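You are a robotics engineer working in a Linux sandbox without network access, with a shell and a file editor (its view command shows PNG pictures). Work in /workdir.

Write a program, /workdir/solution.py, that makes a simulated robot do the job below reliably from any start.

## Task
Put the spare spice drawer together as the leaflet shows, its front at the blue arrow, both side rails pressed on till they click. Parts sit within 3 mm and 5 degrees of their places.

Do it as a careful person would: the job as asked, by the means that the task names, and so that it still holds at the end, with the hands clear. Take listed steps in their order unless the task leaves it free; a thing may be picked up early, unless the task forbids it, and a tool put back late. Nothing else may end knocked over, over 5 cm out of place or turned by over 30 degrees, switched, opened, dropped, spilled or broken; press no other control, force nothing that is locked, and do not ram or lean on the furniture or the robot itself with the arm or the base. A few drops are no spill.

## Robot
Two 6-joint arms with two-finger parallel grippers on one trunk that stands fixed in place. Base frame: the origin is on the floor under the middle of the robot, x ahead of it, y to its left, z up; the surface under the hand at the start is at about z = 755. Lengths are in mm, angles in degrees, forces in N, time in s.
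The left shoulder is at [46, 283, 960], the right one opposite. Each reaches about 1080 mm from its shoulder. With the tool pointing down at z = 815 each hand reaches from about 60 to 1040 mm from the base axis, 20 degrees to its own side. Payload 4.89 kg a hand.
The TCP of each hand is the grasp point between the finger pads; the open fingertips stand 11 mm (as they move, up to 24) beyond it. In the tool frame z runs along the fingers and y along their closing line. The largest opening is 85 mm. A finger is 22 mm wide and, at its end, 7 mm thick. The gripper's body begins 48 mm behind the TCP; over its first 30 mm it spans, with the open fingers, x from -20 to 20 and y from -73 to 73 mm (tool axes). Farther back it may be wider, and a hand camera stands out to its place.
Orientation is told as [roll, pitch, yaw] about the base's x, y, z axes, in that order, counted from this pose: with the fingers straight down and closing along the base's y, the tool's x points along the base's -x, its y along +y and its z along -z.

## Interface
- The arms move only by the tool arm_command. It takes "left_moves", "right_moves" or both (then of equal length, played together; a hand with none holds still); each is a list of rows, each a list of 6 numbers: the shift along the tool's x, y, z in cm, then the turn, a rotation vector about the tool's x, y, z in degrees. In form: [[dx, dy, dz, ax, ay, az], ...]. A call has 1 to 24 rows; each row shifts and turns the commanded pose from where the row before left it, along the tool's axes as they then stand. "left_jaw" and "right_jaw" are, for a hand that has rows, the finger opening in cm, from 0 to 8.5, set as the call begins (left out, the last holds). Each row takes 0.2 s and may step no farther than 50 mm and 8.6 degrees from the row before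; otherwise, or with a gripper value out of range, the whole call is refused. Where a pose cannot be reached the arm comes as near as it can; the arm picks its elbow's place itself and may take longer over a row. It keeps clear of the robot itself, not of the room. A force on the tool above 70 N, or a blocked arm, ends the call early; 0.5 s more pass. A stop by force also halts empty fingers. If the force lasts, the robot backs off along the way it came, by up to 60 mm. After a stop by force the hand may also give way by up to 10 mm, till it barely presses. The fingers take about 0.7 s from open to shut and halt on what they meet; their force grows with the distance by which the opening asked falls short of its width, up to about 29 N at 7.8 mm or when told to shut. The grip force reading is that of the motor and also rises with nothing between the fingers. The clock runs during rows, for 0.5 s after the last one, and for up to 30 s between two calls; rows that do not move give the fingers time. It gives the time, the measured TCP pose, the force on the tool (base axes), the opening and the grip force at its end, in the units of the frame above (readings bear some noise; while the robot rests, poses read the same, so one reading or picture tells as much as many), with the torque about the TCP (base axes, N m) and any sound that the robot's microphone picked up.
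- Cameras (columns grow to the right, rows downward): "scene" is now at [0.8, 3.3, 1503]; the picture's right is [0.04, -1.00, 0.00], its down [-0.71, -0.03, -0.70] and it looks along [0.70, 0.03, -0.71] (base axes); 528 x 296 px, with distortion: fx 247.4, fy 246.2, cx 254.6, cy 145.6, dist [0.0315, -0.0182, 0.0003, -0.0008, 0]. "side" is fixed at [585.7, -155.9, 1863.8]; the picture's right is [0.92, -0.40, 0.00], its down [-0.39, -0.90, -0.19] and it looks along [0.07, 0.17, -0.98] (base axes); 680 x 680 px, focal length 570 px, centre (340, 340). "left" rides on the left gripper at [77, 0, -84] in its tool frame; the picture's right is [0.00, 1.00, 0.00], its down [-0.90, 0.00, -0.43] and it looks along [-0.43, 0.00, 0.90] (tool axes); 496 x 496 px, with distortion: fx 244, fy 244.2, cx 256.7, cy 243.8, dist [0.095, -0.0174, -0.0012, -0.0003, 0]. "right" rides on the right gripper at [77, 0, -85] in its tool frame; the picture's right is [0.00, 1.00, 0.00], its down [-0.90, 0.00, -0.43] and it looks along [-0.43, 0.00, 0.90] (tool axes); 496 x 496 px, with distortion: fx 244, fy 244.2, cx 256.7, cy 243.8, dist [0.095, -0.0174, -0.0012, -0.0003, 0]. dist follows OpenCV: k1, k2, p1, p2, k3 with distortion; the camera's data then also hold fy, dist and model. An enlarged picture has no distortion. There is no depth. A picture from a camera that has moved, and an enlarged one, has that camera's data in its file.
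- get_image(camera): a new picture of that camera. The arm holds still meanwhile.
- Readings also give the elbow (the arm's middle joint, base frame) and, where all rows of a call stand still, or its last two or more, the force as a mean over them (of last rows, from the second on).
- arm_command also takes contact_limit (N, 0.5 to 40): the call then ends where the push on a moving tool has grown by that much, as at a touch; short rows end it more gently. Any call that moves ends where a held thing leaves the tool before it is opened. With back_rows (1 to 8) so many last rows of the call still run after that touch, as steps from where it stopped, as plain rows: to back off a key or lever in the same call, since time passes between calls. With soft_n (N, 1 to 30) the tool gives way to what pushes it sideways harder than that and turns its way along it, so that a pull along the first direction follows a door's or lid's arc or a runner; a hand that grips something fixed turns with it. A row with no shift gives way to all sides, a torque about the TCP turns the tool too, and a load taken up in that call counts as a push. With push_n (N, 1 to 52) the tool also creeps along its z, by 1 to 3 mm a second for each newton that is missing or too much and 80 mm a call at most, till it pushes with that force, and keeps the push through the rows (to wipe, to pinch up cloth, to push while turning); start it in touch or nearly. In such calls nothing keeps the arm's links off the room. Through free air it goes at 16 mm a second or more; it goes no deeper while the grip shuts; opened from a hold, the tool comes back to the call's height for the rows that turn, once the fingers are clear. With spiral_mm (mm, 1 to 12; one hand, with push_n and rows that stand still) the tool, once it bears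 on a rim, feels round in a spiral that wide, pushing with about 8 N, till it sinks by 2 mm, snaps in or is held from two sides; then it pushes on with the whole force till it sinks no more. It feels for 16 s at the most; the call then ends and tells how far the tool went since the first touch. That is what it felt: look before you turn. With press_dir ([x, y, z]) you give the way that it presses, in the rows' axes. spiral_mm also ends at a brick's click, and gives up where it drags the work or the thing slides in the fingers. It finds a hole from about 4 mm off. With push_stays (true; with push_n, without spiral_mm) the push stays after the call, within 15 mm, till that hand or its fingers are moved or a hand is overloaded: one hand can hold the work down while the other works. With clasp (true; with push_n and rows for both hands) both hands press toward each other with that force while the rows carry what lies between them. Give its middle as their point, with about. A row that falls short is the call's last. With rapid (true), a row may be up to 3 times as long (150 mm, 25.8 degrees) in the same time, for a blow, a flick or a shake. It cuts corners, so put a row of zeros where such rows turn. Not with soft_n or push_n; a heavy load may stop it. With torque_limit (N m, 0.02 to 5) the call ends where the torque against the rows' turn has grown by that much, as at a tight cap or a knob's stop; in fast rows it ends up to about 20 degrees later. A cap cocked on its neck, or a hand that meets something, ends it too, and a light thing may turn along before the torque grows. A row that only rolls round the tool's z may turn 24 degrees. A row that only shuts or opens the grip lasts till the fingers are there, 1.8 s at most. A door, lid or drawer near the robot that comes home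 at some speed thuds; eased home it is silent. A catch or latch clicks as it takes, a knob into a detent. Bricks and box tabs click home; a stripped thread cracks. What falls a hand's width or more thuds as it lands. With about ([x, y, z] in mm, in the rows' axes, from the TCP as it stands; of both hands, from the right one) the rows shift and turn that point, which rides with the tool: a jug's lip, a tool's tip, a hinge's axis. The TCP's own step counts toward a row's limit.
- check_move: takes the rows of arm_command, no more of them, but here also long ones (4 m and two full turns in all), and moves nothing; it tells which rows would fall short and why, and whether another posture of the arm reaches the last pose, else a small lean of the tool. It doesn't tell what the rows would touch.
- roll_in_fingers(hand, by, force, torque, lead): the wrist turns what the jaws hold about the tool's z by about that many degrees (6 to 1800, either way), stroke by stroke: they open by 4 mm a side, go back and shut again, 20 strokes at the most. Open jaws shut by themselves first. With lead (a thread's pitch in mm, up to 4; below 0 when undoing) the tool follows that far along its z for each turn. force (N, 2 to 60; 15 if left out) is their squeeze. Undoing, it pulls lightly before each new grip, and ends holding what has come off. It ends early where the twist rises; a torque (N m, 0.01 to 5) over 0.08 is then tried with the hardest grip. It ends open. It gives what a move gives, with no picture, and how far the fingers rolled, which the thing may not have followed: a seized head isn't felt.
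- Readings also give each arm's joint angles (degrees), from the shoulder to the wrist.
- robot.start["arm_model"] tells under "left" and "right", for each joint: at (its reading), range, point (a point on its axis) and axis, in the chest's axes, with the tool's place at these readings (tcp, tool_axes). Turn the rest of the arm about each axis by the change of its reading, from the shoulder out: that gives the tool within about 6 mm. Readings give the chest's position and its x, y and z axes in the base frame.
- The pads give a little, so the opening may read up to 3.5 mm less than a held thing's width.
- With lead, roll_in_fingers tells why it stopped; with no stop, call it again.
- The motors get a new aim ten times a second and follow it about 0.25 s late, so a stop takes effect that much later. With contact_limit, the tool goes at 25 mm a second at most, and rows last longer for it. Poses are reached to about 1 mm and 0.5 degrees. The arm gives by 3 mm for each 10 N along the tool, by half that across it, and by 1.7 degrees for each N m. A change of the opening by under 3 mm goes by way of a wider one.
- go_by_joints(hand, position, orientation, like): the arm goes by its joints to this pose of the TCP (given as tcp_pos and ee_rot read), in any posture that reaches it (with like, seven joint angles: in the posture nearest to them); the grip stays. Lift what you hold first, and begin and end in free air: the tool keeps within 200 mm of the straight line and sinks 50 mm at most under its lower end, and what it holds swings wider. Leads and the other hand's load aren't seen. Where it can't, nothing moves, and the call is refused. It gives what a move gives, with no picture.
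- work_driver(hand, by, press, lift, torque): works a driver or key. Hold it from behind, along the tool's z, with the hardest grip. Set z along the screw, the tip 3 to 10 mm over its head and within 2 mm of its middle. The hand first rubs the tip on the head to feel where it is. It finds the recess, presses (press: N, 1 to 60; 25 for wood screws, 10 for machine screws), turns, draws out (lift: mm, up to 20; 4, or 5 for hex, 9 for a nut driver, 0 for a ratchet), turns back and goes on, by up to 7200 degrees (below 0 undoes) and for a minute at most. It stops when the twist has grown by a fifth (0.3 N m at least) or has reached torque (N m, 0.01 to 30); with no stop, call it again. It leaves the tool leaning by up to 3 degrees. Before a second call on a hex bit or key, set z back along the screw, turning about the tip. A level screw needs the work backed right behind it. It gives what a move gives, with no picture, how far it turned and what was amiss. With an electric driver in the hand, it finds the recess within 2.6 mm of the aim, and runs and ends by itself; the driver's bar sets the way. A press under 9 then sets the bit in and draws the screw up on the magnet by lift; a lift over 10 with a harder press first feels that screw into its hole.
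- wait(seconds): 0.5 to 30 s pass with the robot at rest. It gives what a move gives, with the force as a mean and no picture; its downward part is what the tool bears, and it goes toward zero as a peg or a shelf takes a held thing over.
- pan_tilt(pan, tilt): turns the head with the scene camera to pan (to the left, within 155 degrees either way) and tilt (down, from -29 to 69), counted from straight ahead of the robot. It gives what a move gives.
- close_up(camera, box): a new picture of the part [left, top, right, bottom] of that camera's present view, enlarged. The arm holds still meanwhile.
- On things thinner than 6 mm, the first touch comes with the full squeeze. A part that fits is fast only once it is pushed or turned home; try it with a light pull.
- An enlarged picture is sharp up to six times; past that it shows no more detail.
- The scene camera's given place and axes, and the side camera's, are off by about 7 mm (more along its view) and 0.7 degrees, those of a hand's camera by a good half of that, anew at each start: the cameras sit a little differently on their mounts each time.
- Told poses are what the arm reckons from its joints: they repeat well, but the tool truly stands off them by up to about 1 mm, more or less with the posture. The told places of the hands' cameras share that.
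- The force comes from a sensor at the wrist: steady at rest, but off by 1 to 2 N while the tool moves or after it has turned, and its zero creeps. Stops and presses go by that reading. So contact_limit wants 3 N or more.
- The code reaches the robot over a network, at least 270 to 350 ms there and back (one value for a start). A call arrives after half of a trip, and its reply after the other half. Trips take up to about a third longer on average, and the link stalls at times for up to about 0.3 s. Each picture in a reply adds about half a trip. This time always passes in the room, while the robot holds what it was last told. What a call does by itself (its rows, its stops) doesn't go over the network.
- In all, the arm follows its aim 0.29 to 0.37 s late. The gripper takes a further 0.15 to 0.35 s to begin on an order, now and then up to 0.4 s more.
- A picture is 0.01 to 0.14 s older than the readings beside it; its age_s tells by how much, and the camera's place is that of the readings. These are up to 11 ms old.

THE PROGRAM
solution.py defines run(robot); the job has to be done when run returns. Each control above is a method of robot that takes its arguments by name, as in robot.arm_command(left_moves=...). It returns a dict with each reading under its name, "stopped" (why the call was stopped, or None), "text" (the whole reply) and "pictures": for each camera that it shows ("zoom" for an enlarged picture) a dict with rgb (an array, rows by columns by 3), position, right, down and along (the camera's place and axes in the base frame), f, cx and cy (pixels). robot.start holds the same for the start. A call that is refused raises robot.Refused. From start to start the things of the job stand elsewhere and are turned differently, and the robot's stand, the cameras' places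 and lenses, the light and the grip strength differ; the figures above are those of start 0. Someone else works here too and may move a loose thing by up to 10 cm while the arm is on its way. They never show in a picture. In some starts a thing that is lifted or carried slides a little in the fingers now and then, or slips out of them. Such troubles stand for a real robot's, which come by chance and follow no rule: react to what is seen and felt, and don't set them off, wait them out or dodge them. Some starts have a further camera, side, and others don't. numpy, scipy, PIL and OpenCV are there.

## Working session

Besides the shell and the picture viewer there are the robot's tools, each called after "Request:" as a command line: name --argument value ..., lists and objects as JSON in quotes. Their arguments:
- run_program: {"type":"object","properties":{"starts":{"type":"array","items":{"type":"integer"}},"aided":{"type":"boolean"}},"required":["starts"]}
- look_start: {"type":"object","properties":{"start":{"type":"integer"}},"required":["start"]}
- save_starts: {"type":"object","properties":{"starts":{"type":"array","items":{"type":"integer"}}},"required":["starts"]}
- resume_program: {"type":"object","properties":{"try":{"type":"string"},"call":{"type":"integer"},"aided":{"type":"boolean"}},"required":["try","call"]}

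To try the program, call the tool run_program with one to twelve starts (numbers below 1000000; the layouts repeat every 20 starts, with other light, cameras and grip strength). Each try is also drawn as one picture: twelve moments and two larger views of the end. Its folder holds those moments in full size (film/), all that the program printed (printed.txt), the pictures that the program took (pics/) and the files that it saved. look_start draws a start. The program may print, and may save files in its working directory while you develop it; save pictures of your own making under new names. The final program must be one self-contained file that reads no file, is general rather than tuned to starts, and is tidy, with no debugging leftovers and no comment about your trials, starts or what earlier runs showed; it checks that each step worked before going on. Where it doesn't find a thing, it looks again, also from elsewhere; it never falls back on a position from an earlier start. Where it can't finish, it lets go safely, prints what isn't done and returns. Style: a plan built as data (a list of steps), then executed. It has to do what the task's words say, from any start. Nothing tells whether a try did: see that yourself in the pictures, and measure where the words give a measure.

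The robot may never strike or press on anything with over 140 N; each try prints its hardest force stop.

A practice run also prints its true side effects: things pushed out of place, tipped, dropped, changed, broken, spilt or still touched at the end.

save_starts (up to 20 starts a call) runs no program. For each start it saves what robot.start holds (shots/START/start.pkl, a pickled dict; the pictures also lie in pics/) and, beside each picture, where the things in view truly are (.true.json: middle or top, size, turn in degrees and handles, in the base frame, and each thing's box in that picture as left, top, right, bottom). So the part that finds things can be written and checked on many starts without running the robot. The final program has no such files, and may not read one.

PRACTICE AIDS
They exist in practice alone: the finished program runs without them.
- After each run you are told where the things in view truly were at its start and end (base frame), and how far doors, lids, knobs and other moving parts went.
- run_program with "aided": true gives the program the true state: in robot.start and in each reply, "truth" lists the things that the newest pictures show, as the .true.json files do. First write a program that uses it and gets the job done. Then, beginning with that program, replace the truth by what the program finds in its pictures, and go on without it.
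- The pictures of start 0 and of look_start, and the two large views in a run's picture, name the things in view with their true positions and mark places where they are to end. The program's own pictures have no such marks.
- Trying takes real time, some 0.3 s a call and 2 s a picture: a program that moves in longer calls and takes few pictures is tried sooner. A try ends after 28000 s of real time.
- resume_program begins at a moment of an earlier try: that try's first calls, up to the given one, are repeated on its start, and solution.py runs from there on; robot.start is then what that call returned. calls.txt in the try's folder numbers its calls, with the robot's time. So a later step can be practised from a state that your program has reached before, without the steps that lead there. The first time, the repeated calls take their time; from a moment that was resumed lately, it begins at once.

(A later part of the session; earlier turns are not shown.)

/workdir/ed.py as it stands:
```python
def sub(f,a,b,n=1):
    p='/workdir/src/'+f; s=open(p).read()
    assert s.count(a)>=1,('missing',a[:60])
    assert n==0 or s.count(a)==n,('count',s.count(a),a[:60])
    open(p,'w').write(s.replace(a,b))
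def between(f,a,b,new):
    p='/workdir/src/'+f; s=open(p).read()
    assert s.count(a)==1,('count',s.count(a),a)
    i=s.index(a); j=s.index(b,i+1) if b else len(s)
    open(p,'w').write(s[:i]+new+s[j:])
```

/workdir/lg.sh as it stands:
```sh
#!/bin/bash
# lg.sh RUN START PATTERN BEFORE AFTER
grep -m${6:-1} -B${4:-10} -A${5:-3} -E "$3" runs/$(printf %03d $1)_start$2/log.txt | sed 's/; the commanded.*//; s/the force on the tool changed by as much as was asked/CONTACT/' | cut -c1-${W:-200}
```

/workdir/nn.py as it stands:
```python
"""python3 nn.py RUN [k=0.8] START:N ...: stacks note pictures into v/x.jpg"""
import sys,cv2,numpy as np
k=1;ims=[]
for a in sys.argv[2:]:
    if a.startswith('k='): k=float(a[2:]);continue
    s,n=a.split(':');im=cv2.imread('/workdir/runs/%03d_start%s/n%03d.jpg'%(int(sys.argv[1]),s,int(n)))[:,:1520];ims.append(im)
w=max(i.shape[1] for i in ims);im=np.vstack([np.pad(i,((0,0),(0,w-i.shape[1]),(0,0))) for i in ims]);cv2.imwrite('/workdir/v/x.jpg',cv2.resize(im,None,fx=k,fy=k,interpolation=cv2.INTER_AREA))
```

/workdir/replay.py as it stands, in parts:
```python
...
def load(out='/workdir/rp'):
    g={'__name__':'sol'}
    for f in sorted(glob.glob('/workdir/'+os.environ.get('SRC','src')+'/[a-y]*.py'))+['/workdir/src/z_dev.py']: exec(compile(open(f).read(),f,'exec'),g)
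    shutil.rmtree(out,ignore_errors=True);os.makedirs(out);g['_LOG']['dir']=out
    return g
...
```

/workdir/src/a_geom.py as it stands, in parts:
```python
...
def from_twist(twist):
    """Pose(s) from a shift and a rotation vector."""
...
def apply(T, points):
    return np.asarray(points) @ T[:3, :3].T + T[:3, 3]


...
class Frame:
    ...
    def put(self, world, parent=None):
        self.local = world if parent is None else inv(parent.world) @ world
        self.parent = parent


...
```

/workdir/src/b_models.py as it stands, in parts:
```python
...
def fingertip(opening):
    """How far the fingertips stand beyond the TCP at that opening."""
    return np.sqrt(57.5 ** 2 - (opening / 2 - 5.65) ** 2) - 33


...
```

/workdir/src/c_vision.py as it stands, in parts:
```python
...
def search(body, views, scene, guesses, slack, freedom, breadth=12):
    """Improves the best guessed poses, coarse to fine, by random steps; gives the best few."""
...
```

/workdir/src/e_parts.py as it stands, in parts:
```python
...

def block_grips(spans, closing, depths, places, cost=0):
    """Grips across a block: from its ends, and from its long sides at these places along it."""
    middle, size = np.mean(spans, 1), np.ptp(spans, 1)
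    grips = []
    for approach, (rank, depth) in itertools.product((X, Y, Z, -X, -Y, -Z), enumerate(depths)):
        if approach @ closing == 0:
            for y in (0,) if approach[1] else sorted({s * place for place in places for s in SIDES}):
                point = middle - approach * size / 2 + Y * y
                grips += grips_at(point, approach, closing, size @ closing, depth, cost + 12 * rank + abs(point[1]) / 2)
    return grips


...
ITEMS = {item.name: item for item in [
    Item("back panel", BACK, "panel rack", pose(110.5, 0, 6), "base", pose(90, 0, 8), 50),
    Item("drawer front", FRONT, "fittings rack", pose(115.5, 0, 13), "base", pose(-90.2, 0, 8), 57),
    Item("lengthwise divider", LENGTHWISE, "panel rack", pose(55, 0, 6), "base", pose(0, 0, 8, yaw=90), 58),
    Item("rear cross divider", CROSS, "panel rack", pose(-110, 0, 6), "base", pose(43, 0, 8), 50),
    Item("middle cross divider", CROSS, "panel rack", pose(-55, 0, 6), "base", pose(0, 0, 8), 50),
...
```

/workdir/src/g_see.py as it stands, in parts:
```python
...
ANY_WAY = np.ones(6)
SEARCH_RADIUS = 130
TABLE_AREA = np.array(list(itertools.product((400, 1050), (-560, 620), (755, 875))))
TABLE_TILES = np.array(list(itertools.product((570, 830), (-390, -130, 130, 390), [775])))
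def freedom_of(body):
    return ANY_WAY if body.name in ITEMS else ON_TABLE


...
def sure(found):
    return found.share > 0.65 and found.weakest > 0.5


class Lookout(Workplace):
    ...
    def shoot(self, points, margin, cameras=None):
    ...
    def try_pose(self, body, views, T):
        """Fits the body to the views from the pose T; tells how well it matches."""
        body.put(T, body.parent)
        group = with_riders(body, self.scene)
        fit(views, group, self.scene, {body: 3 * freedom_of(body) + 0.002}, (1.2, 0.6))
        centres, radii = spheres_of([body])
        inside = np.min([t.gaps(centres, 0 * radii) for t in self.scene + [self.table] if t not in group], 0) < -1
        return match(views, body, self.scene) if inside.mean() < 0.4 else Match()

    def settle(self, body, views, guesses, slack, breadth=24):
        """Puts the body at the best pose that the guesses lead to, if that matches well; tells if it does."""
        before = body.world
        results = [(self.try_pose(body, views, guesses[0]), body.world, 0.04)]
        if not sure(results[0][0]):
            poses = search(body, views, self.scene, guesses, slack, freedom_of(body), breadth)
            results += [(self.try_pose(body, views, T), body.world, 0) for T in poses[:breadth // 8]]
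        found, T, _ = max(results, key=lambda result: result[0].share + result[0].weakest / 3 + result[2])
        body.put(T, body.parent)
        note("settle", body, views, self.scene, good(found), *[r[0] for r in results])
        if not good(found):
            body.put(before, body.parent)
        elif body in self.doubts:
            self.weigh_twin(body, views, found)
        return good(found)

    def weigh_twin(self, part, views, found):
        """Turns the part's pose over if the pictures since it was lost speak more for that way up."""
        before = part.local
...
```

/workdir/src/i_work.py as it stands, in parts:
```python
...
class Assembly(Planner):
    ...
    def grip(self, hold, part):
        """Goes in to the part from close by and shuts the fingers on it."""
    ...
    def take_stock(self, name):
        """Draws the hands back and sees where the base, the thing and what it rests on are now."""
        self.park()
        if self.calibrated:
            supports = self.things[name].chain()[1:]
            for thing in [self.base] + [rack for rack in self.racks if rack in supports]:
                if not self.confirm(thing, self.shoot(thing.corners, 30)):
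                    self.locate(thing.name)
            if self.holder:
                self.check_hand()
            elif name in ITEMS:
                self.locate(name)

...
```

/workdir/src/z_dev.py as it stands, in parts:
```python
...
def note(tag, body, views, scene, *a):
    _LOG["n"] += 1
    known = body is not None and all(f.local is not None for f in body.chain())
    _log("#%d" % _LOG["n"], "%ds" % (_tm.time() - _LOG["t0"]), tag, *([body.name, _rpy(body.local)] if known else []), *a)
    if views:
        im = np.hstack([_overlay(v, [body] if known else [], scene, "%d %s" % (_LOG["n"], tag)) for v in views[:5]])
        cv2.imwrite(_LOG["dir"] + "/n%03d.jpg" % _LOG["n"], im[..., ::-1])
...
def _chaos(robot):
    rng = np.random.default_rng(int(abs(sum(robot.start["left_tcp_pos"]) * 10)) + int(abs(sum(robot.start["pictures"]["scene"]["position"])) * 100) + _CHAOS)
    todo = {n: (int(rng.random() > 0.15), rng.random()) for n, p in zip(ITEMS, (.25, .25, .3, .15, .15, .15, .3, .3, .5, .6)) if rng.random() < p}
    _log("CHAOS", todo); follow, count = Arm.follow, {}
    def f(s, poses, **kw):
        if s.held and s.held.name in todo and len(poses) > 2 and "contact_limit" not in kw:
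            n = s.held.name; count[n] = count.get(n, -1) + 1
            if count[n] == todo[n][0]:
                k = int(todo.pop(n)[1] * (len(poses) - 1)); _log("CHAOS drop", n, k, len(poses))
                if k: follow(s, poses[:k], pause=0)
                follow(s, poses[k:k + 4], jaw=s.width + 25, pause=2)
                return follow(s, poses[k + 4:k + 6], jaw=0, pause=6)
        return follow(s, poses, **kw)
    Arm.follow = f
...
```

View /workdir/v/x.jpg

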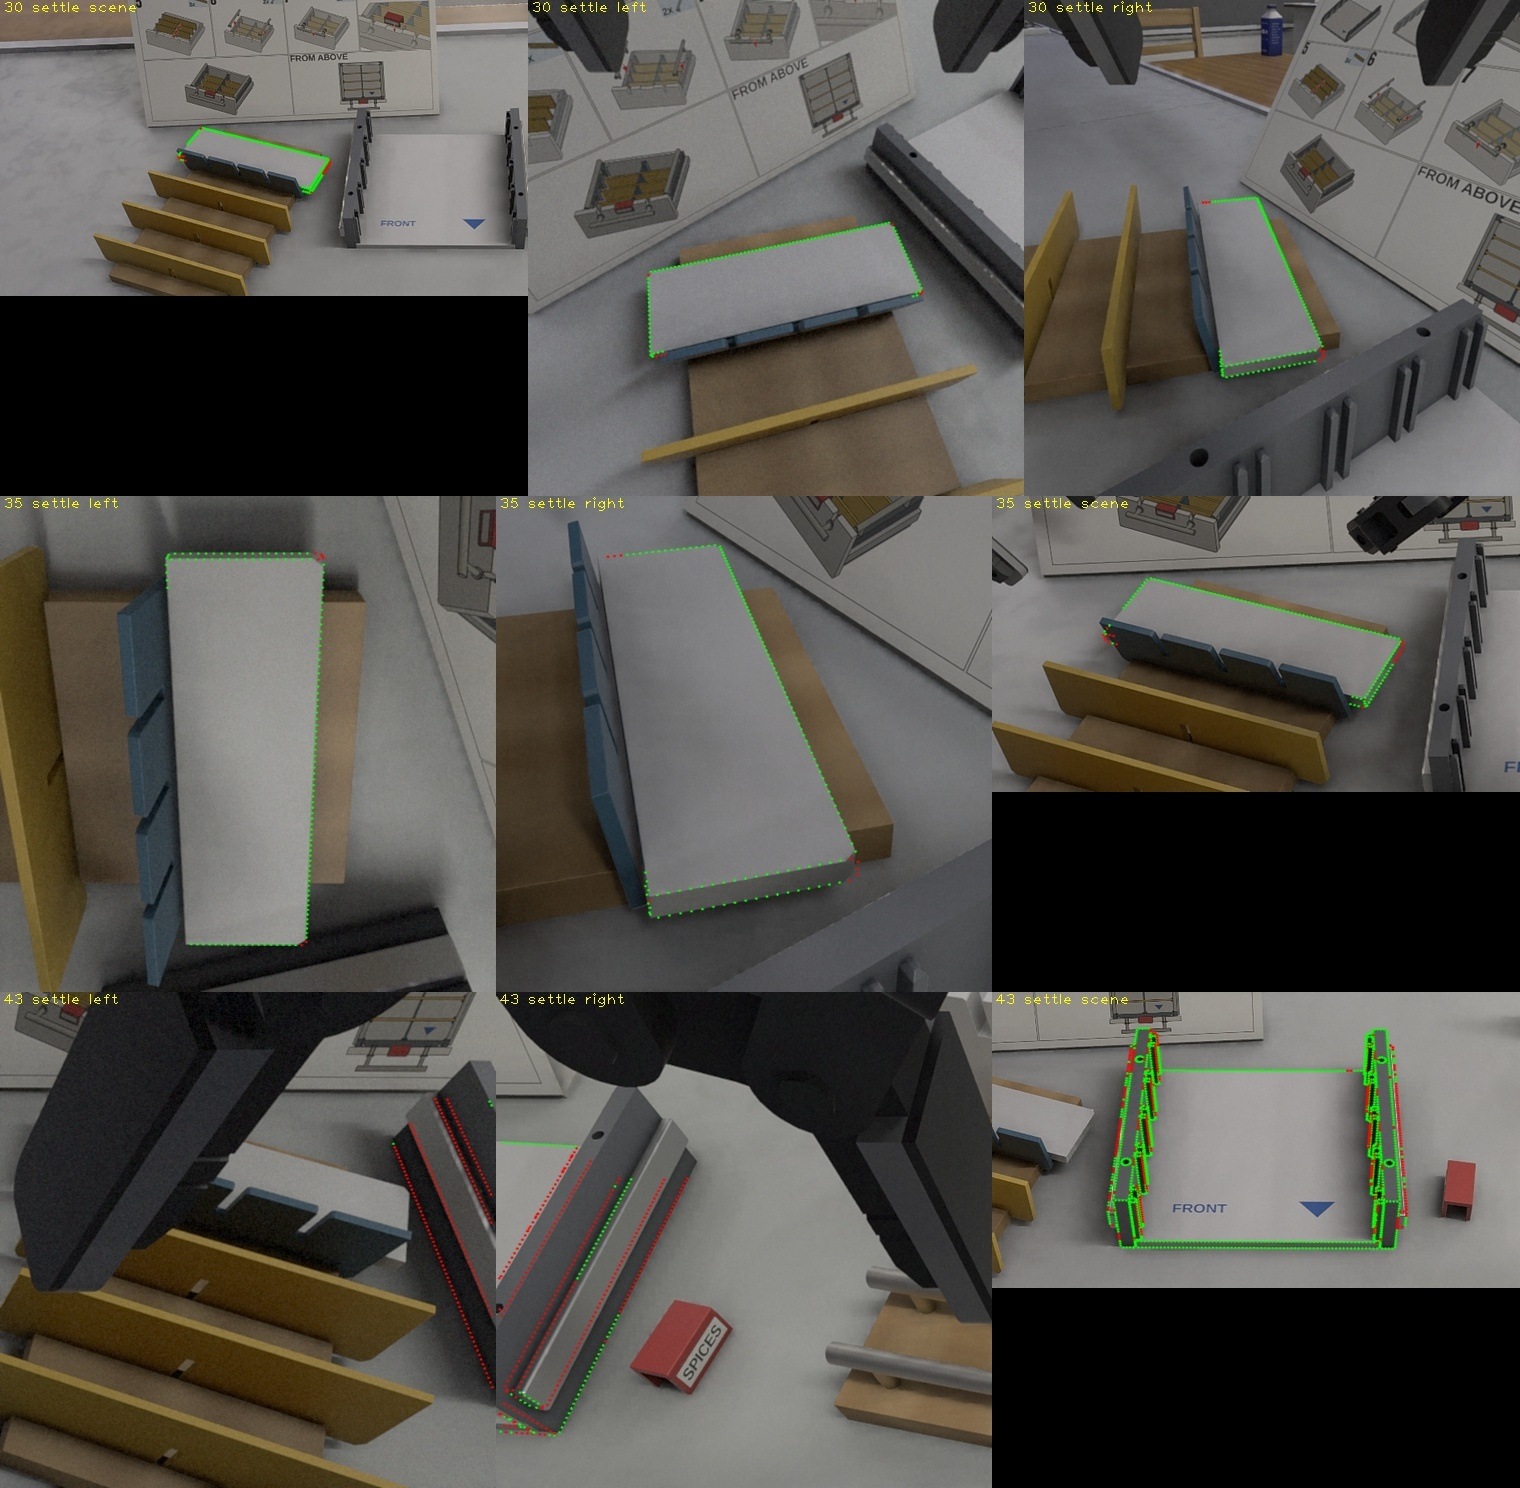

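```bash
cd /workdir; W=185 ./lg.sh 20 110 "has left" 6 175 1 | grep -v "jaw': 8.5\|settle base" | sed -E 's/(M\([^)]*\) M\([^)]*\) M\([^)]*\)).*/\1/' | head -120
```

```text
  c196 t404 R n13 {'jaw': 3.0} [578.7, -196.5, 861.6] [-1.7, 0.0, 93.6] F [-0.9, -0.6, 0.0] w 30.50
#111 760s settle left side rail [-114.39 0.35 37.09 0.17 0.03 0.13] True M(0.78 0.51)
  c200 t408 R n4 {'jaw': 3.0} [582.3, -197.1, 846.2] [1.5, -0.2, 94.1] F [-0.1, 0.0, 0.3] w 30.50
  c201 t412 R n11 {'contact_limit': 8} [581.2, -197.2, 806.3] [1.5, -0.2, 93.6] F [-0.5, -0.3, 0.4] w 30.50
  c202 t414 R n4 {'jaw': 0.0} [581.3, -197.2, 806.3] [1.5, -0.2, 93.6] F [-0.5, -0.7, 0.3] w 11.60
  c203 t417 R n13  [581.6, -197.2, 879.6] [1.6, -0.2, 93.6] F [-0.2, 0.0, -0.1] w 0.00 stopped in row 10 (right hand): the held thing left the tool
PRINT While trying to fit the left side rail: the part has left the right hand
  c204 t418 L n4  [590.5, 35.0, 909.2] [0.1, -0.3, -95.9] F [-0.2, 0.2, -0.7] w 12.70
  c205 t420 L n3  [590.8, 34.9, 914.5] [0.0, -0.3, -95.9] F [0.7, 0.6, -0.3] w 12.70
  c206 t422 R n4  [582.7, -196.9, 929.5] [1.5, -0.2, 93.6] F [-0.8, -0.8, 0.1] w 0.00
  c207 t424 R n3  [582.8, -196.9, 929.5] [1.5, -0.2, 93.6] F [-0.5, -0.5, -0.5] w 0.00
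#113 809s settle left side rail [584.15 -195.81 788.31 -0.10 -0.37 3.29] False M(0.22 0.13) M(0.23 0.11) M(0.19 0.07)
#114 862s settle left side rail [617.20 -193.83 775.36 -0.19 23.57 -176.29] True M(0.06 0.02) M(0.44 0.08) M(0.44 0.16)
#115 898s settle left side rail [618.46 -193.87 777.54 0.09 24.43 -176.60] True M(0.53 0.29) M(0.72 0.40) M(0.72 0.40)
#116 924s settle left side rail [582.64 -195.77 792.26 -0.60 -0.56 3.74] False M(0.12 0.07) M(0.14 0.08) M(0.15 0.07)
#117 989s settle left side rail [617.79 -193.84 777.57 -179.83 6.02 3.38] True M(0.02 0.01) M(0.62 0.55) M(0.54 0.44)
#118 1011s settle left side rail [618.17 -193.89 777.92 179.98 5.06 3.40] True M(0.75 0.69)
#119 1287s draw left side rail right [2.39 -39.93 0.00]
  c229 t559 L n16  [450.0, 520.1, 1060.1] [-0.1, -0.2, -0.2] F [-1.2, 0.5, 7.2] w 85.30
  c230 t564 R n20 {'jaw': 0.0} [567.6, -197.2, 858.7] [-0.1, -36.2, 3.4] F [3.0, -0.1, 1.5] w 0.00
  c231 t566 R n6  [599.7, -195.0, 816.6] [-0.1, -36.2, 3.4] F [3.0, 0.0, 1.9] w 0.00
  c232 t568 R n8 {'contact_limit': 6} [599.9, -195.1, 801.7] [-0.1, -36.0, 3.4] F [-0.6, -0.3, 1.2] w 0.00 stopped in row 7 (right hand): CONTACT
  c233 t572 R n10 {'push_n': 14} [605.8, -232.8, 797.9] [0.3, -36.1, 3.4] F [-5.9, 5.1, 8.9] w 0.00
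  c234 t577 R n21  [608.5, -234.7, 847.7] [0.3, -36.1, 3.4] F [0.1, 0.1, -0.5] w 0.00
#120 1352s settle left side rail [625.84 -229.03 775.14 -178.88 -2.63 -6.45] True M(0.22 0.11) M(0.46 0.25) M(0.50 0.29)
#121 1435s hold left side rail right 18 [0.49 88.20 -10.67 43.88 40.10 -81.44]
  c240 t622 R n23 {'jaw': 3.0} [610.7, -361.6, 815.0] [-0.1, 55.0, -96.7] F [3.5, 2.2, 3.5] w 29.70
#122 1471s settle left side rail [626.06 -228.02 777.69 179.82 -2.32 -6.40] True M(0.45 0.28) M(0.48 0.23) M(0.44 0.16)
PRINT While trying to fit the left side rail: the left side rail is held down by other things
  c244 t628 R n4  [606.7, -402.4, 844.5] [0.1, 54.9, -96.6] F [3.3, 1.8, 2.7] w 29.70
  c245 t630 R n5  [606.3, -402.5, 915.6] [0.0, 54.9, -96.7] F [3.6, 2.2, 2.9] w 29.70
#124 1513s settle left side rail [627.31 -228.80 777.02 179.66 -21.30 -6.66] True M(0.32 0.13) M(0.46 0.25) M(0.43 0.22)
#125 1582s hold left side rail right 18 [5.17 86.32 -13.27 47.44 16.24 -76.96]
  c256 t690 R n24 {'jaw': 3.0} [580.6, -321.0, 877.4] [27.4, 21.9, -59.6] F [2.5, 1.9, 2.5] w 30.50
  c257 t694 R n12 {'jaw': 3.0} [612.3, -350.7, 832.8] [0.0, 41.5, -96.6] F [2.7, 1.4, 3.4] w 30.50
#126 1619s settle left side rail [625.87 -227.69 777.84 179.89 -15.43 -6.61] True M(0.46 0.24) M(0.50 0.30) M(0.46 0.21)
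  c261 t699 R n4 {'jaw': 3.0} [617.2, -340.8, 822.1] [-7.8, 41.5, -101.7] F [2.5, 1.0, 3.4] w 30.50
  c262 t703 R n12 {'contact_limit': 8} [617.2, -314.3, 793.0] [-7.8, 41.5, -101.7] F [0.0, 0.0, -0.5] w 30.50
  c263 t705 R n4 {'jaw': 0.0} [617.2, -314.4, 793.1] [-7.8, 41.5, -101.7] F [-0.3, 0.0, -0.4] w 11.60
  c264 t709 R n12  [616.9, -314.2, 884.6] [-7.8, 41.4, -101.7] F [0.0, 0.1, -0.8] w 11.60
#127 1679s relay left side rail right [5.17 86.32 -13.27 47.44 16.24 -76.96] [-0.01 0.00 8.50 127.25 127.25 0.06] [796.28 18.27 948.32 -17.11 -88.65 -134.17]
  c265 t743 L n16  [450.4, 520.5, 1060.0] [0.0, -0.2, -0.1] F [-2.4, 1.2, 7.4] w 85.30
  c266 t749 R n24  [730.2, -157.5, 958.1] [54.7, 12.3, -8.7] F [-0.9, 1.6, -2.2] w 11.60
  c267 t754 R n22  [824.1, -27.1, 1018.8] [49.9, -52.7, 33.6] F [-2.6, 1.8, -4.7] w 11.60
  c268 t760 L n24 {'jaw': 3.0} [718.2, 177.1, 993.7] [-2.4, 51.7, 86.8] F [-7.0, 1.5, 18.7] w 30.50
  c269 t763 L n9 {'jaw': 3.0} [796.3, 76.8, 974.0] [41.0, 58.7, 135.3] F [-8.9, 1.0, 20.0] w 30.50
#128 1761s settle left side rail [68.74 1.31 82.82 -44.23 17.13 74.49] False M(0.39 0.10) M(0.40 0.12) M(0.40 0.16)
PRINT While trying to fit the left side rail: the left side rail is not seen in the fingers
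  c273 t771 R n3  [824.2, -26.7, 1019.4] [49.9, -52.7, 33.6] F [-2.1, 2.0, -4.7] w 11.60
#130 1793s settle left side rail [61.32 0.17 75.65 -60.97 40.42 40.14] False M(0.47 0.07) M(0.49 0.06) M(0.49 0.07)
#131 1808s settle left side rail [53.35 0.52 68.54 -49.94 29.60 59.30] True M(0.48 0.07) M(0.61 0.16) M(0.58 0.14)
#132 1851s relay left side rail right [9.78 85.43 -12.24 59.70 0.09 -67.08] [-0.01 0.00 8.50 127.25 127.25 0.06] [788.48 19.12 937.19 -24.90 -75.57 -125.73]
  c285 t829 L n16  [450.5, 519.6, 1059.2] [-0.2, 0.0, -0.3] F [-2.2, 0.7, 7.9] w 85.30
  c286 t831 R n6  [831.7, -26.9, 997.8] [56.2, -32.0, 19.4] F [-1.6, 1.5, -3.4] w 11.60
  c287 t837 L n24 {'jaw': 3.0} [704.5, 185.9, 989.9] [6.2, 46.1, 98.4] F [-6.7, 1.7, 18.4] w 29.70
  c288 t840 L n10 {'jaw': 3.0} [788.8, 74.8, 966.7] [48.5, 45.1, 147.8] F [-8.5, 1.4, 20.5] w 29.70
#133 1913s settle left side rail [54.19 0.54 68.31 -50.13 29.69 59.08] True M(0.51 0.30) M(0.51 0.31) M(0.52 0.29)
  c292 t848 L n4 {'jaw': 3.0} [789.0, 61.3, 958.6] [49.2, 45.4, 147.7] F [-8.9, 1.2, 20.4] w 29.70
  c293 t851 L n11 {'contact_limit': 8} [787.8, 25.3, 940.1] [49.8, 45.3, 147.7] F [0.1, -0.3, 0.2] w 29.70
  c294 t854 L n4 {'jaw': 0.0} [788.0, 25.4, 939.9] [49.9, 45.2, 147.9] F [1.0, -0.3, -0.1] w 11.60
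  c295 t856 R n4 {'jaw': 2.0} [831.6, -27.0, 997.9] [56.3, -32.0, 19.4] F [-1.4, 1.8, -3.2] w 20.00
  c296 t858 R n6  [832.0, -75.4, 1022.9] [56.3, -32.0, 19.4] F [-1.7, 1.5, -3.5] w 20.00
  c298 t868 L n24  [662.2, 142.1, 904.1] [-7.0, 1.5, 9.6] F [6.4, -0.1, -11.8] w 11.60
  c299 t870 L n5  [646.4, 155.8, 900.2] [-0.2, -0.1, -5.7] F [6.6, 0.1, -13.0] w 11.60
#134 1957s settle left side rail [-0.14 -0.01 7.53 -179.98 -2.35 90.18] False M(0.64 0.19) M(0.64 0.19) M(0.61 0.20)
PRINT While trying to fit the left side rail: the left side rail is not seen in the fingers
  c304 t883 L n3  [646.4, 155.9, 900.2] [-0.2, -0.1, -5.7] F [6.6, -0.1, -12.9] w 11.60
#136 1990s settle left side rail [0.18 0.77 8.70 -179.08 20.36 90.04] True M(0.60 0.28) M(0.71 0.40) M(0.66 0.36)
  c312 t903 L n7  [646.3, 158.7, 900.3] [-20.5, -0.8, -6.1] F [5.7, -0.2, -12.1] w 11.60
#137 2012s settle left side rail [0.20 -0.01 10.29 -179.82 23.03 90.04] True M(0.61 0.21) M(0.63 0.17) M(0.60 0.25)
#139 2013s watch left side rail [0.70 0.04 10.01 -179.78 22.79 90.08] M(0.62 0.21) [-0.96 0.37 57.90 -0.55 -2.34 -0.14]
  c317 t918 L n7  [646.7, 160.2, 857.6] [-22.9, 0.0, -6.1] F [6.7, -0.3, -11.5] w 11.60
#140 2030s settle left side rail [-0.06 0.29 10.17 -179.87 -5.43 90.07] True M(0.58 0.20) M(0.59 0.29) M(0.59 0.28)
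#142 2031s watch left side rail [-0.13 -0.10 9.94 -179.83 -4.34 89.98] M(0.60 0.30) [0.05 -0.29 15.61 0.21 27.21 -0.01]
  c321 t927 L n6  [645.7, 155.6, 859.2] [4.4, -0.1, -6.1] F [6.7, -0.8, -13.4] w 11.60
#143 2049s settle left side rail [-0.06 0.12 10.20 -179.93 -5.53 90.11] True M(0.60 0.26) M(0.60 0.26) M(0.60 0.25)
#145 2050s watch left side rail [-0.38 0.13 10.03 -179.86 -6.31 90.07] M(0.60 0.24) [0.43 0.23 16.00 0.11 1.86 -0.07]
  c325 t936 L n3  [645.6, 155.1, 858.8] [6.1, -0.2, -6.2] F [6.7, 0.1, -13.7] w 11.60
  c326 t938 L n6 {'contact_limit': 8} [645.9, 155.3, 840.2] [6.1, -0.2, -6.1] F [-0.4, -0.1, -0.2] w 11.60
#146 2058s pushed 0 0.69
#147 2066s settle left side rail [-0.01 -0.10 10.29 -179.86 -2.84 90.12] True M(0.77 0.46) M(0.74 0.57) M(0.59 0.32)
#149 2067s watch left side rail [0.10 -0.05 10.53 -179.85 -1.61 90.09] M(0.77 0.51) [0.39 0.43 -2.85 0.01 -4.54 -0.11]
  c330 t947 L n5  [645.9, 155.3, 858.3] [6.1, -0.2, -6.2] F [-0.4, -0.1, -0.3] w 11.60
#150 2086s settle left side rail [0.33 0.09 10.39 -179.87 -2.49 89.95] True M(0.64 0.34) M(0.64 0.35) M(0.64 0.34)
#152 2087s watch left side rail [0.26 0.19 9.56 -179.98 -3.17 90.02] M(0.66 0.33) [0.32 0.65 15.33 -0.11 -2.98 -0.15]
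  c334 t956 L n3  [647.1, 155.7, 859.2] [3.3, 0.0, -6.2] F [-0.6, -0.2, 0.5] w 11.60
#153 2101s settle left side rail [0.12 -0.12 9.95 179.72 -49.13 90.34] True M(0.62 0.34) M(0.62 0.32) M(0.64 0.30)
#155 2102s watch left side rail [0.08 -0.19 10.39 179.99 -54.62 90.05] M(0.78 0.60) [0.10 -0.59 16.00 0.18 51.28 -0.25]
  c338 t964 L n10  [645.9, 152.9, 857.9] [20.4, -0.3, -6.0] F [0.5, -0.3, -1.6] w 11.60
PRINT While trying to fit the left side rail: the left arm fell short
  c339 t967 L n7  [646.1, 153.4, 898.3] [20.4, -0.3, -6.0] F [0.5, -0.4, -1.7] w 11.60
#157 2135s settle left side rail [0.52 0.01 9.63 -178.85 -54.69 88.60] True M(0.76 0.54)
#158 2179s relay left side rail left [-7.87 -0.41 5.56 94.91 93.58 48.40] [0.01 -44.88 10.45 -114.05 114.07 24.28] [827.83 9.16 912.67 4.49 32.81 -65.52]
  c347 t1015 R n20  [450.9, -519.8, 1060.0] [0.0, 0.0, 0.2] F [-3.3, -1.3, -2.5] w 84.80
  c348 t1021 L n24  [791.0, 41.9, 916.0] [10.7, -16.3, -122.6] F [3.2, -0.8, -7.2] w 11.60
  c349 t1023 L n8  [827.8, 13.7, 920.6] [26.2, -13.4, -154.6] F [4.3, -1.0, -9.5] w 11.60
  c350 t1028 R n16 {'jaw': 3.0} [793.5, -40.5, 979.3] [28.0, -7.9, 14.7] F [-2.4, -0.1, -2.7] w 30.50
#159 2230s settle left side rail [-0.50 0.49 10.07 -179.75 -56.17 89.81] True M(0.84 0.75)
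  c354 t1032 R n4 {'jaw': 3.0} [793.4, -34.3, 965.6] [28.8, -8.1, 14.0] F [-2.5, 0.2, -2.8] w 30.50
  c355 t1035 R n12 {'contact_limit': 8} [793.5, -15.0, 931.4] [28.9, -7.6, 14.0] F [0.0, -0.4, 0.3] w 30.50
  c356 t1037 R n4 {'jaw': 0.0} [793.5, -15.0, 931.4] [28.9, -7.6, 14.0] F [-0.5, 0.7, 0.5] w 11.90
  c357 t1040 L n4 {'jaw': 2.0} [827.9, 13.8, 920.1] [26.2, -13.4, -154.6] F [3.7, -0.3, -9.5] w 19.70
  c358 t1042 L n6  [827.6, 40.2, 968.2] [26.2, -13.4, -154.6] F [4.9, -0.9, -9.4] w 19.70
  c361 t1057 R n15  [601.8, 160.0, 902.8] [-0.1, -23.9, -6.0] F [0.0, -1.3, -0.2] w 11.60
#160 2269s settle left side rail [-35.40 0.27 29.45 155.27 -4.14 -88.13] True M(0.75 0.55)
#162 2273s watch left side rail [-36.79 0.33 29.63 155.14 -5.48 -87.45] M(0.77 0.59) [0.71 0.81 57.42 -0.90 5.99 -0.16]
  c366 t1070 R n7  [602.0, 161.2, 860.9] [-6.7, -24.6, -3.2] F [-0.2, -2.0, -0.5] w 11.60
#163 2283s settle left side rail [-35.98 -0.12 29.60 154.96 -5.62 -87.11] True M(0.69 0.53)
#165 2284s watch left side rail [-36.61 -0.15 29.64 154.98 -5.23 -87.41] M(0.73 0.54) [0.65 0.74 15.91 -0.20 -0.23 -0.13]
  c370 t1075 R n3  [602.0, 161.2, 860.8] [-6.7, -24.6, -3.2] F [-0.4, -2.1, -0.5] w 11.60
  c371 t1077 R n6 {'contact_limit': 8} [601.5, 161.5, 845.0] [-6.8, -24.8, -3.3] F [-0.8, -1.1, 5.4] w 11.60 heard: snap
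#166 2290s pushed 0 2.93 snap
  c372 t1080 R n4 {'jaw': 2.0} [601.5, 161.5, 845.1] [-6.8, -24.7, -3.2] F [0.4, 0.2, 0.1] w 19.70
  c373 t1082 R n6  [578.5, 169.2, 891.8] [-6.8, -24.7, -3.2] F [0.1, 0.1, -0.2] w 19.70
#167 2297s settle left side rail [1.38 103.82 78.16 -0.10 0.91 -90.38] True M(0.78 0.57)
#168 2298s seated left side rail [1.36 -0.13 0.16] 0.54
#169 2299s hold right side rail right 18 [0.00 0.00 14.50 127.27 -127.27 -0.02]
  c377 t1091 R n24 {'jaw': 3.0} [630.2, -193.0, 860.9] [-0.6, -0.4, 93.8] F [-2.7, 0.1, -1.9] w 30.50
  c378 t1092 R n1 {'jaw': 3.0} [630.2, -192.9, 860.9] [-0.6, -0.4, 93.8] F [-2.9, 0.4, -1.9] w 30.50
#170 2309s settle right side rail [-48.87 -3.05 37.74 1.01 16.07 -7.62] True M(0.23 0.05) M(0.54 0.35) M(0.53 0.30)
```

```bash
cd /workdir; python3 nn.py 20 k=0.8 110:118 110:126 110:133 110:137; ls runs/020_start110/*.pkl | tr '\n' ' '
```

```text
runs/020_start110/case114_discover.pkl runs/020_start110/case117_discover.pkl runs/020_start110/case129_hand.pkl runs/020_start110/case131_hand.pkl runs/020_start110/case135_hand.pkl runs/020_start110/replies.pkl runs/020_start110/state203.pkl runs/020_start110/state243.pkl runs/020_start110/state272.pkl runs/020_start110/state303.pkl runs/020_start110/state338.pkl runs/020_start110/state381.pkl 
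```

View /workdir/v/x.jpg

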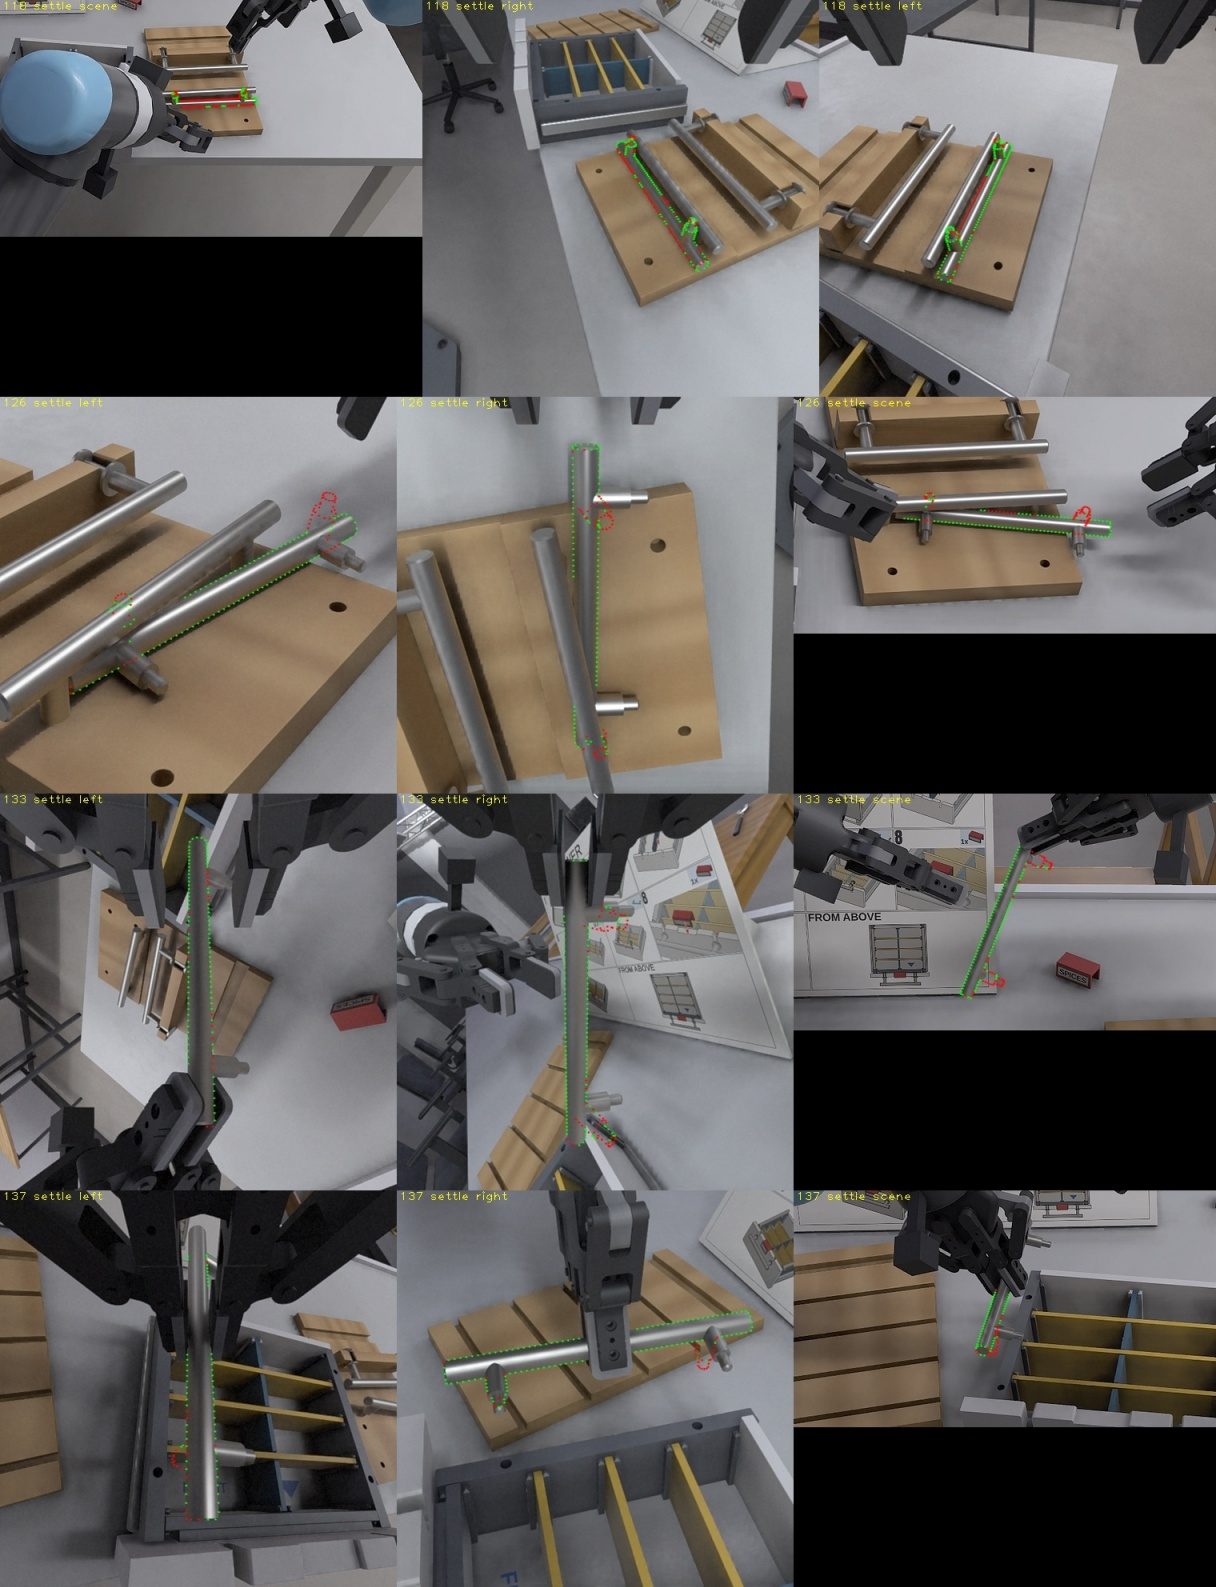

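```bash
cd /workdir; for f in runs/0{10,11,12,13,20}_start*/log.txt; do awk -v f=$f '/CHAOS drop/{c=1} /left the tool/{if(!c){print f; print p2; print p1; print $0}} /has left/{c=0} /^  c/{p2=p1;p1=$0}' $f; done | sed 's/; the commanded.*//; s/F \[[^]]*\]//' | cut -c1-150
```

```text
runs/011_start10/log.txt
  c201 t397 R n4 {'jaw': 0.0} [629.9, -193.2, 805.2] [0.2, -0.1, 93.8]  w 11.50
  c202 t398 R n4  [629.9, -193.0, 834.7] [0.2, -0.1, 93.8]  w 11.50
  c203 t401 R n24  [633.8, -122.9, 898.7] [0.2, 0.3, 74.7]  w 0.00 stopped in row 9 (right hand): the held thing left the tool
runs/011_start10/log.txt
  c202 t398 R n4  [629.9, -193.0, 834.7] [0.2, -0.1, 93.8]  w 11.50
  c203 t401 R n24  [633.8, -122.9, 898.7] [0.2, 0.3, 74.7]  w 0.00 stopped in row 9 (right hand): the held thing left the tool
#96 753s TROUBLE left side rail stopped in row 9 (right hand): the held thing left the tool
runs/012_start19/log.txt
  c35 t94 L n11 {'contact_limit': 8} [657.2, 403.7, 811.9] [-0.4, -0.4, 99.3]  w 30.80
  c36 t97 L n4 {'jaw': 0.0} [657.0, 403.7, 811.9] [0.0, 0.0, 99.3]  w 12.70
  c37 t100 L n13  [657.1, 404.1, 891.5] [0.1, 0.0, 99.3]  w 0.00 stopped in row 11 (left hand): the held thing left the tool
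runs/012_start5/log.txt
  c36 t98 L n4 {'jaw': 0.0} [846.3, 380.4, 812.1] [0.0, -0.1, 66.7]  w 12.70
  c37 t102 L n13  [846.1, 380.2, 913.9] [0.0, -0.1, 66.7]  w 12.70
  c38 t106 L n15  [742.0, 46.6, 913.7] [-0.1, -0.1, 18.3]  w 0.00 stopped in row 15 (left hand): the held thing left the tool
runs/013_start29/log.txt
  c223 t592 L n4 {'jaw': 0.0} [693.7, 320.3, 803.8] [-0.2, 0.0, 71.0]  w 4.80
  c224 t596 L n13  [693.3, 319.9, 907.7] [-0.2, 0.0, 71.0]  w 4.80
  c225 t602 L n24  [733.4, 160.9, 931.7] [-0.2, 0.2, -17.5]  w 0.00 heard: thud stopped in row 24 (left hand): the held thing left the tool
runs/013_start30/log.txt
  c120 t299 L n12 {'contact_limit': 8} [660.0, 79.5, 787.2] [-0.1, -0.1, -31.3]  w 55.10
  c121 t301 L n4 {'jaw': 0.0} [660.0, 79.7, 787.5] [0.2, 0.1, -31.4]  w 46.00
  c122 t304 L n13  [659.9, 79.6, 863.7] [0.2, 0.1, -31.3]  w 0.00 stopped in row 11 (left hand): the held thing left the tool
runs/013_start30/log.txt
  c314 t732 R n11 {'contact_limit': 8} [687.7, -189.3, 800.7] [-2.9, 0.0, 93.9]  w 21.30
  c315 t734 R n4 {'jaw': 0.0} [687.6, -189.3, 800.7] [-2.8, 0.0, 93.9]  w 11.80
  c316 t738 R n10  [688.0, -189.5, 878.0] [-2.9, 0.0, 93.9]  w 0.00 stopped in row 10 (right hand): the held thing left the tool
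runs/020_start101/log.txt
  c36 t100 L n12 {'contact_limit': 8} [755.3, 205.1, 812.5] [0.0, -0.2, -112.6]  w 31.30
  c37 t103 L n4 {'jaw': 0.0} [755.1, 205.2, 812.6] [0.0, -0.2, -112.5]  w 12.90
  c38 t106 L n13  [755.2, 205.4, 908.8] [0.1, -0.2, -112.6]  w 0.00 stopped in row 13 (left hand): the held thing left the tool
runs/020_start110/log.txt
  c201 t412 R n11 {'contact_limit': 8} [581.2, -197.2, 806.3] [1.5, -0.2, 93.6]  w 30.50
  c202 t414 R n4 {'jaw': 0.0} [581.3, -197.2, 806.3] [1.5, -0.2, 93.6]  w 11.60
  c203 t417 R n13  [581.6, -197.2, 879.6] [1.6, -0.2, 93.6]  w 0.00 stopped in row 10 (right hand): the held thing left the tool
```

```bash
cd /workdir; grep -E "hold|relay" runs/016_start20/log.txt | cut -c1-150; cat > e.py <<'EOF'
from ed import *
f='e_parts.py'
sub(f,'''def block_grips(spans''','''def pad_area(grip, spans):
    """How much of a pad lies on a block, not counting the block's bevelled ends."""
    pad = apply(grip.tool, list(itertools.product(range(-10, 11), [0], fingertip(grip.width) - np.arange(0.5, 37))))
    low, high = np.transpose(spans) + [3 * Y, -3 * Y]
    return ((pad > low) & (pad < high)).all(1).sum()


def block_grips(spans''')
sub(f,'''abs(point[1]) / 2)
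    return grips
''','''abs(point[1]) / 2)
    return [grip for grip in grips if pad_area(grip, spans) > 15]
''')
f='g_see.py'
between(f,'''        results = [(self.try_pose(body, views, guesses[0])''','        body.put(T, body.parent)\n        note("settle"','''        results = [(self.try_pose(body, views, guesses[0]), body.world, 0.04)]

        def best():
            return max(results, key=lambda result: result[0].share + result[0].weakest / 3 + result[2])[:2]

        def try_out(poses, reach, count):
            if not sure(best()[0]):
                poses = search(body, views, self.scene, poses, reach, freedom_of(body), count)
                results.extend([(self.try_pose(body, views, T), body.world, 0) for T in poses[:count // 8]])

        try_out(guesses, slack, breadth)
        if body.name in ITEMS and ITEMS[body.name].kind.round:
            try_out(best()[1] @ SWIVELS, 1.5, 24)
        found, T = best()
''')
sub(f,'SEARCH_RADIUS = 130\n','SWIVELS = from_twist(np.outer(np.arange(0, 360, 3), np.r_[0 * Y, Y]))      # turns about a part\'s bar\nSEARCH_RADIUS = 130\n')
sub('i_work.py','self.shoot(thing.corners, 30)):','self.shoot(thing.corners, 30, [self.head])):')
sub('z_dev.py','todo = {n: (int(rng.random() > 0.15), rng.random())','todo = {n: (0, 0.5 + 0.3 * rng.random()) if rng.random() < 0.65 else (1, rng.random())')
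sub('z_dev.py','(.25, .25, .3, .15, .15, .15, .3, .3, .5, .6)','(.3, .3, .3, .25, .25, .2, .3, .3, .35, .2)')
EOF
python3 e.py; python3 cases.py runs/020_start110/case{114,129,131,135}*.pkl; cp runs/020_start110/case1{29,31,35}_hand.pkl /tmp/; ls runs/020_start101/*.pkl;  python3 pt.py runs/020_start101/state058.pkl | tail -1
```

```text
#3 94s hold lengthwise divider left 18 [20.12 62.00 23.00 69.28 -69.28 -69.28]
#5 125s relay lengthwise divider left [20.12 62.00 23.00 69.28 -69.28 -69.28] [0.00 0.00 42.41 127.28 127.28 0.00] [681.00 -143.99 875.01 35.18 -35.18
020/110/114_discover left side ra 3 no  44s [ 617 -194  775    0   24 -176] M(0.60 0.40) #7
020/110/129_hand left side ra 3 no  6s [ 789   26  932   65  -20 -169] M(0.41 0.23) #3
020/110/131_hand left side ra 2 OK  4s [ 794   22  942   60    6 -124] M(0.65 0.23) #8
020/110/135_hand left side ra 3 OK  6s [646 156 893   0  60  84] M(0.78 0.61) #8
runs/020_start101/case030_discover.pkl
runs/020_start101/replies.pkl
runs/020_start101/state038.pkl
runs/020_start101/state058.pkl
runs/020_start101/state078.pkl
   23s DRAWl[ 24. -32.   0.] | ba:L y-26 l0 t-89 | RELAY(89)
```

```bash
cd /workdir && ls && wc -l src/*.py && cat build.py && diff -rq src old/src_020
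```

```text
bench.py
build.py
cases.py
cb
cs
d.py
devlib.py
e.py
ed.py
exp.py
explib.py
fake.py
fk.sh
lg.sh
lint.py
m1.py
m2.py
m3.py
mont.py
nn.py
old
pics
pt.py
replay.py
rp
runs
shots
show_truth.py
solution.py
src
start0
t1.py
t2.py
t3.py
t4.py
t5.py
t6.py
v
   286 src/a_geom.py
   103 src/b_models.py
   367 src/c_vision.py
   188 src/d_robot.py
    96 src/e_parts.py
   138 src/f_place.py
   291 src/g_see.py
   209 src/h_hold.py
   356 src/i_work.py
   127 src/z_dev.py
  2161 total
"""python3 build.py [final]: concatenates src/*.py; 'final' strips note(...) calls and the harness."""
import sys,glob,ast
final='final' in sys.argv
s=''.join(open(f).read() for f in sorted(glob.glob('/workdir/src/*.py')) if not(final and 'z_dev' in f))
if final:
    lines=s.split('\n');drop=set()
    for n in ast.walk(ast.parse(s)):
        if isinstance(n,ast.Expr) and isinstance(n.value,ast.Call) and getattr(n.value.func,'id','')=='note': drop|=set(range(n.lineno-1,n.end_lineno))
    s='\n'.join(l for i,l in enumerate(lines) if i not in drop)
for a in sys.argv:
    if a.startswith('chaos'): s=s.replace('_CHAOS = 0','_CHAOS = '+a[5:])
    if a.endswith('.py') and a!='build.py': s+=open(a).read()
if any(a.endswith('.pkl') for a in sys.argv):
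    import pickle,zlib,base64
    s=s.replace('_RESUME = None','_RESUME = %r'%base64.b64encode(zlib.compress(pickle.dumps([pickle.load(open(a,'rb')) for a in sys.argv if a.endswith('.pkl')]))))
ast.parse(s)
open('/workdir/solution.py','w').write(s);print(len(s.split('\n')),'lines')
Files src/e_parts.py and old/src_020/e_parts.py differ
Files src/g_see.py and old/src_020/g_see.py differ
Files src/i_work.py and old/src_020/i_work.py differ
Files src/z_dev.py and old/src_020/z_dev.py differ
```

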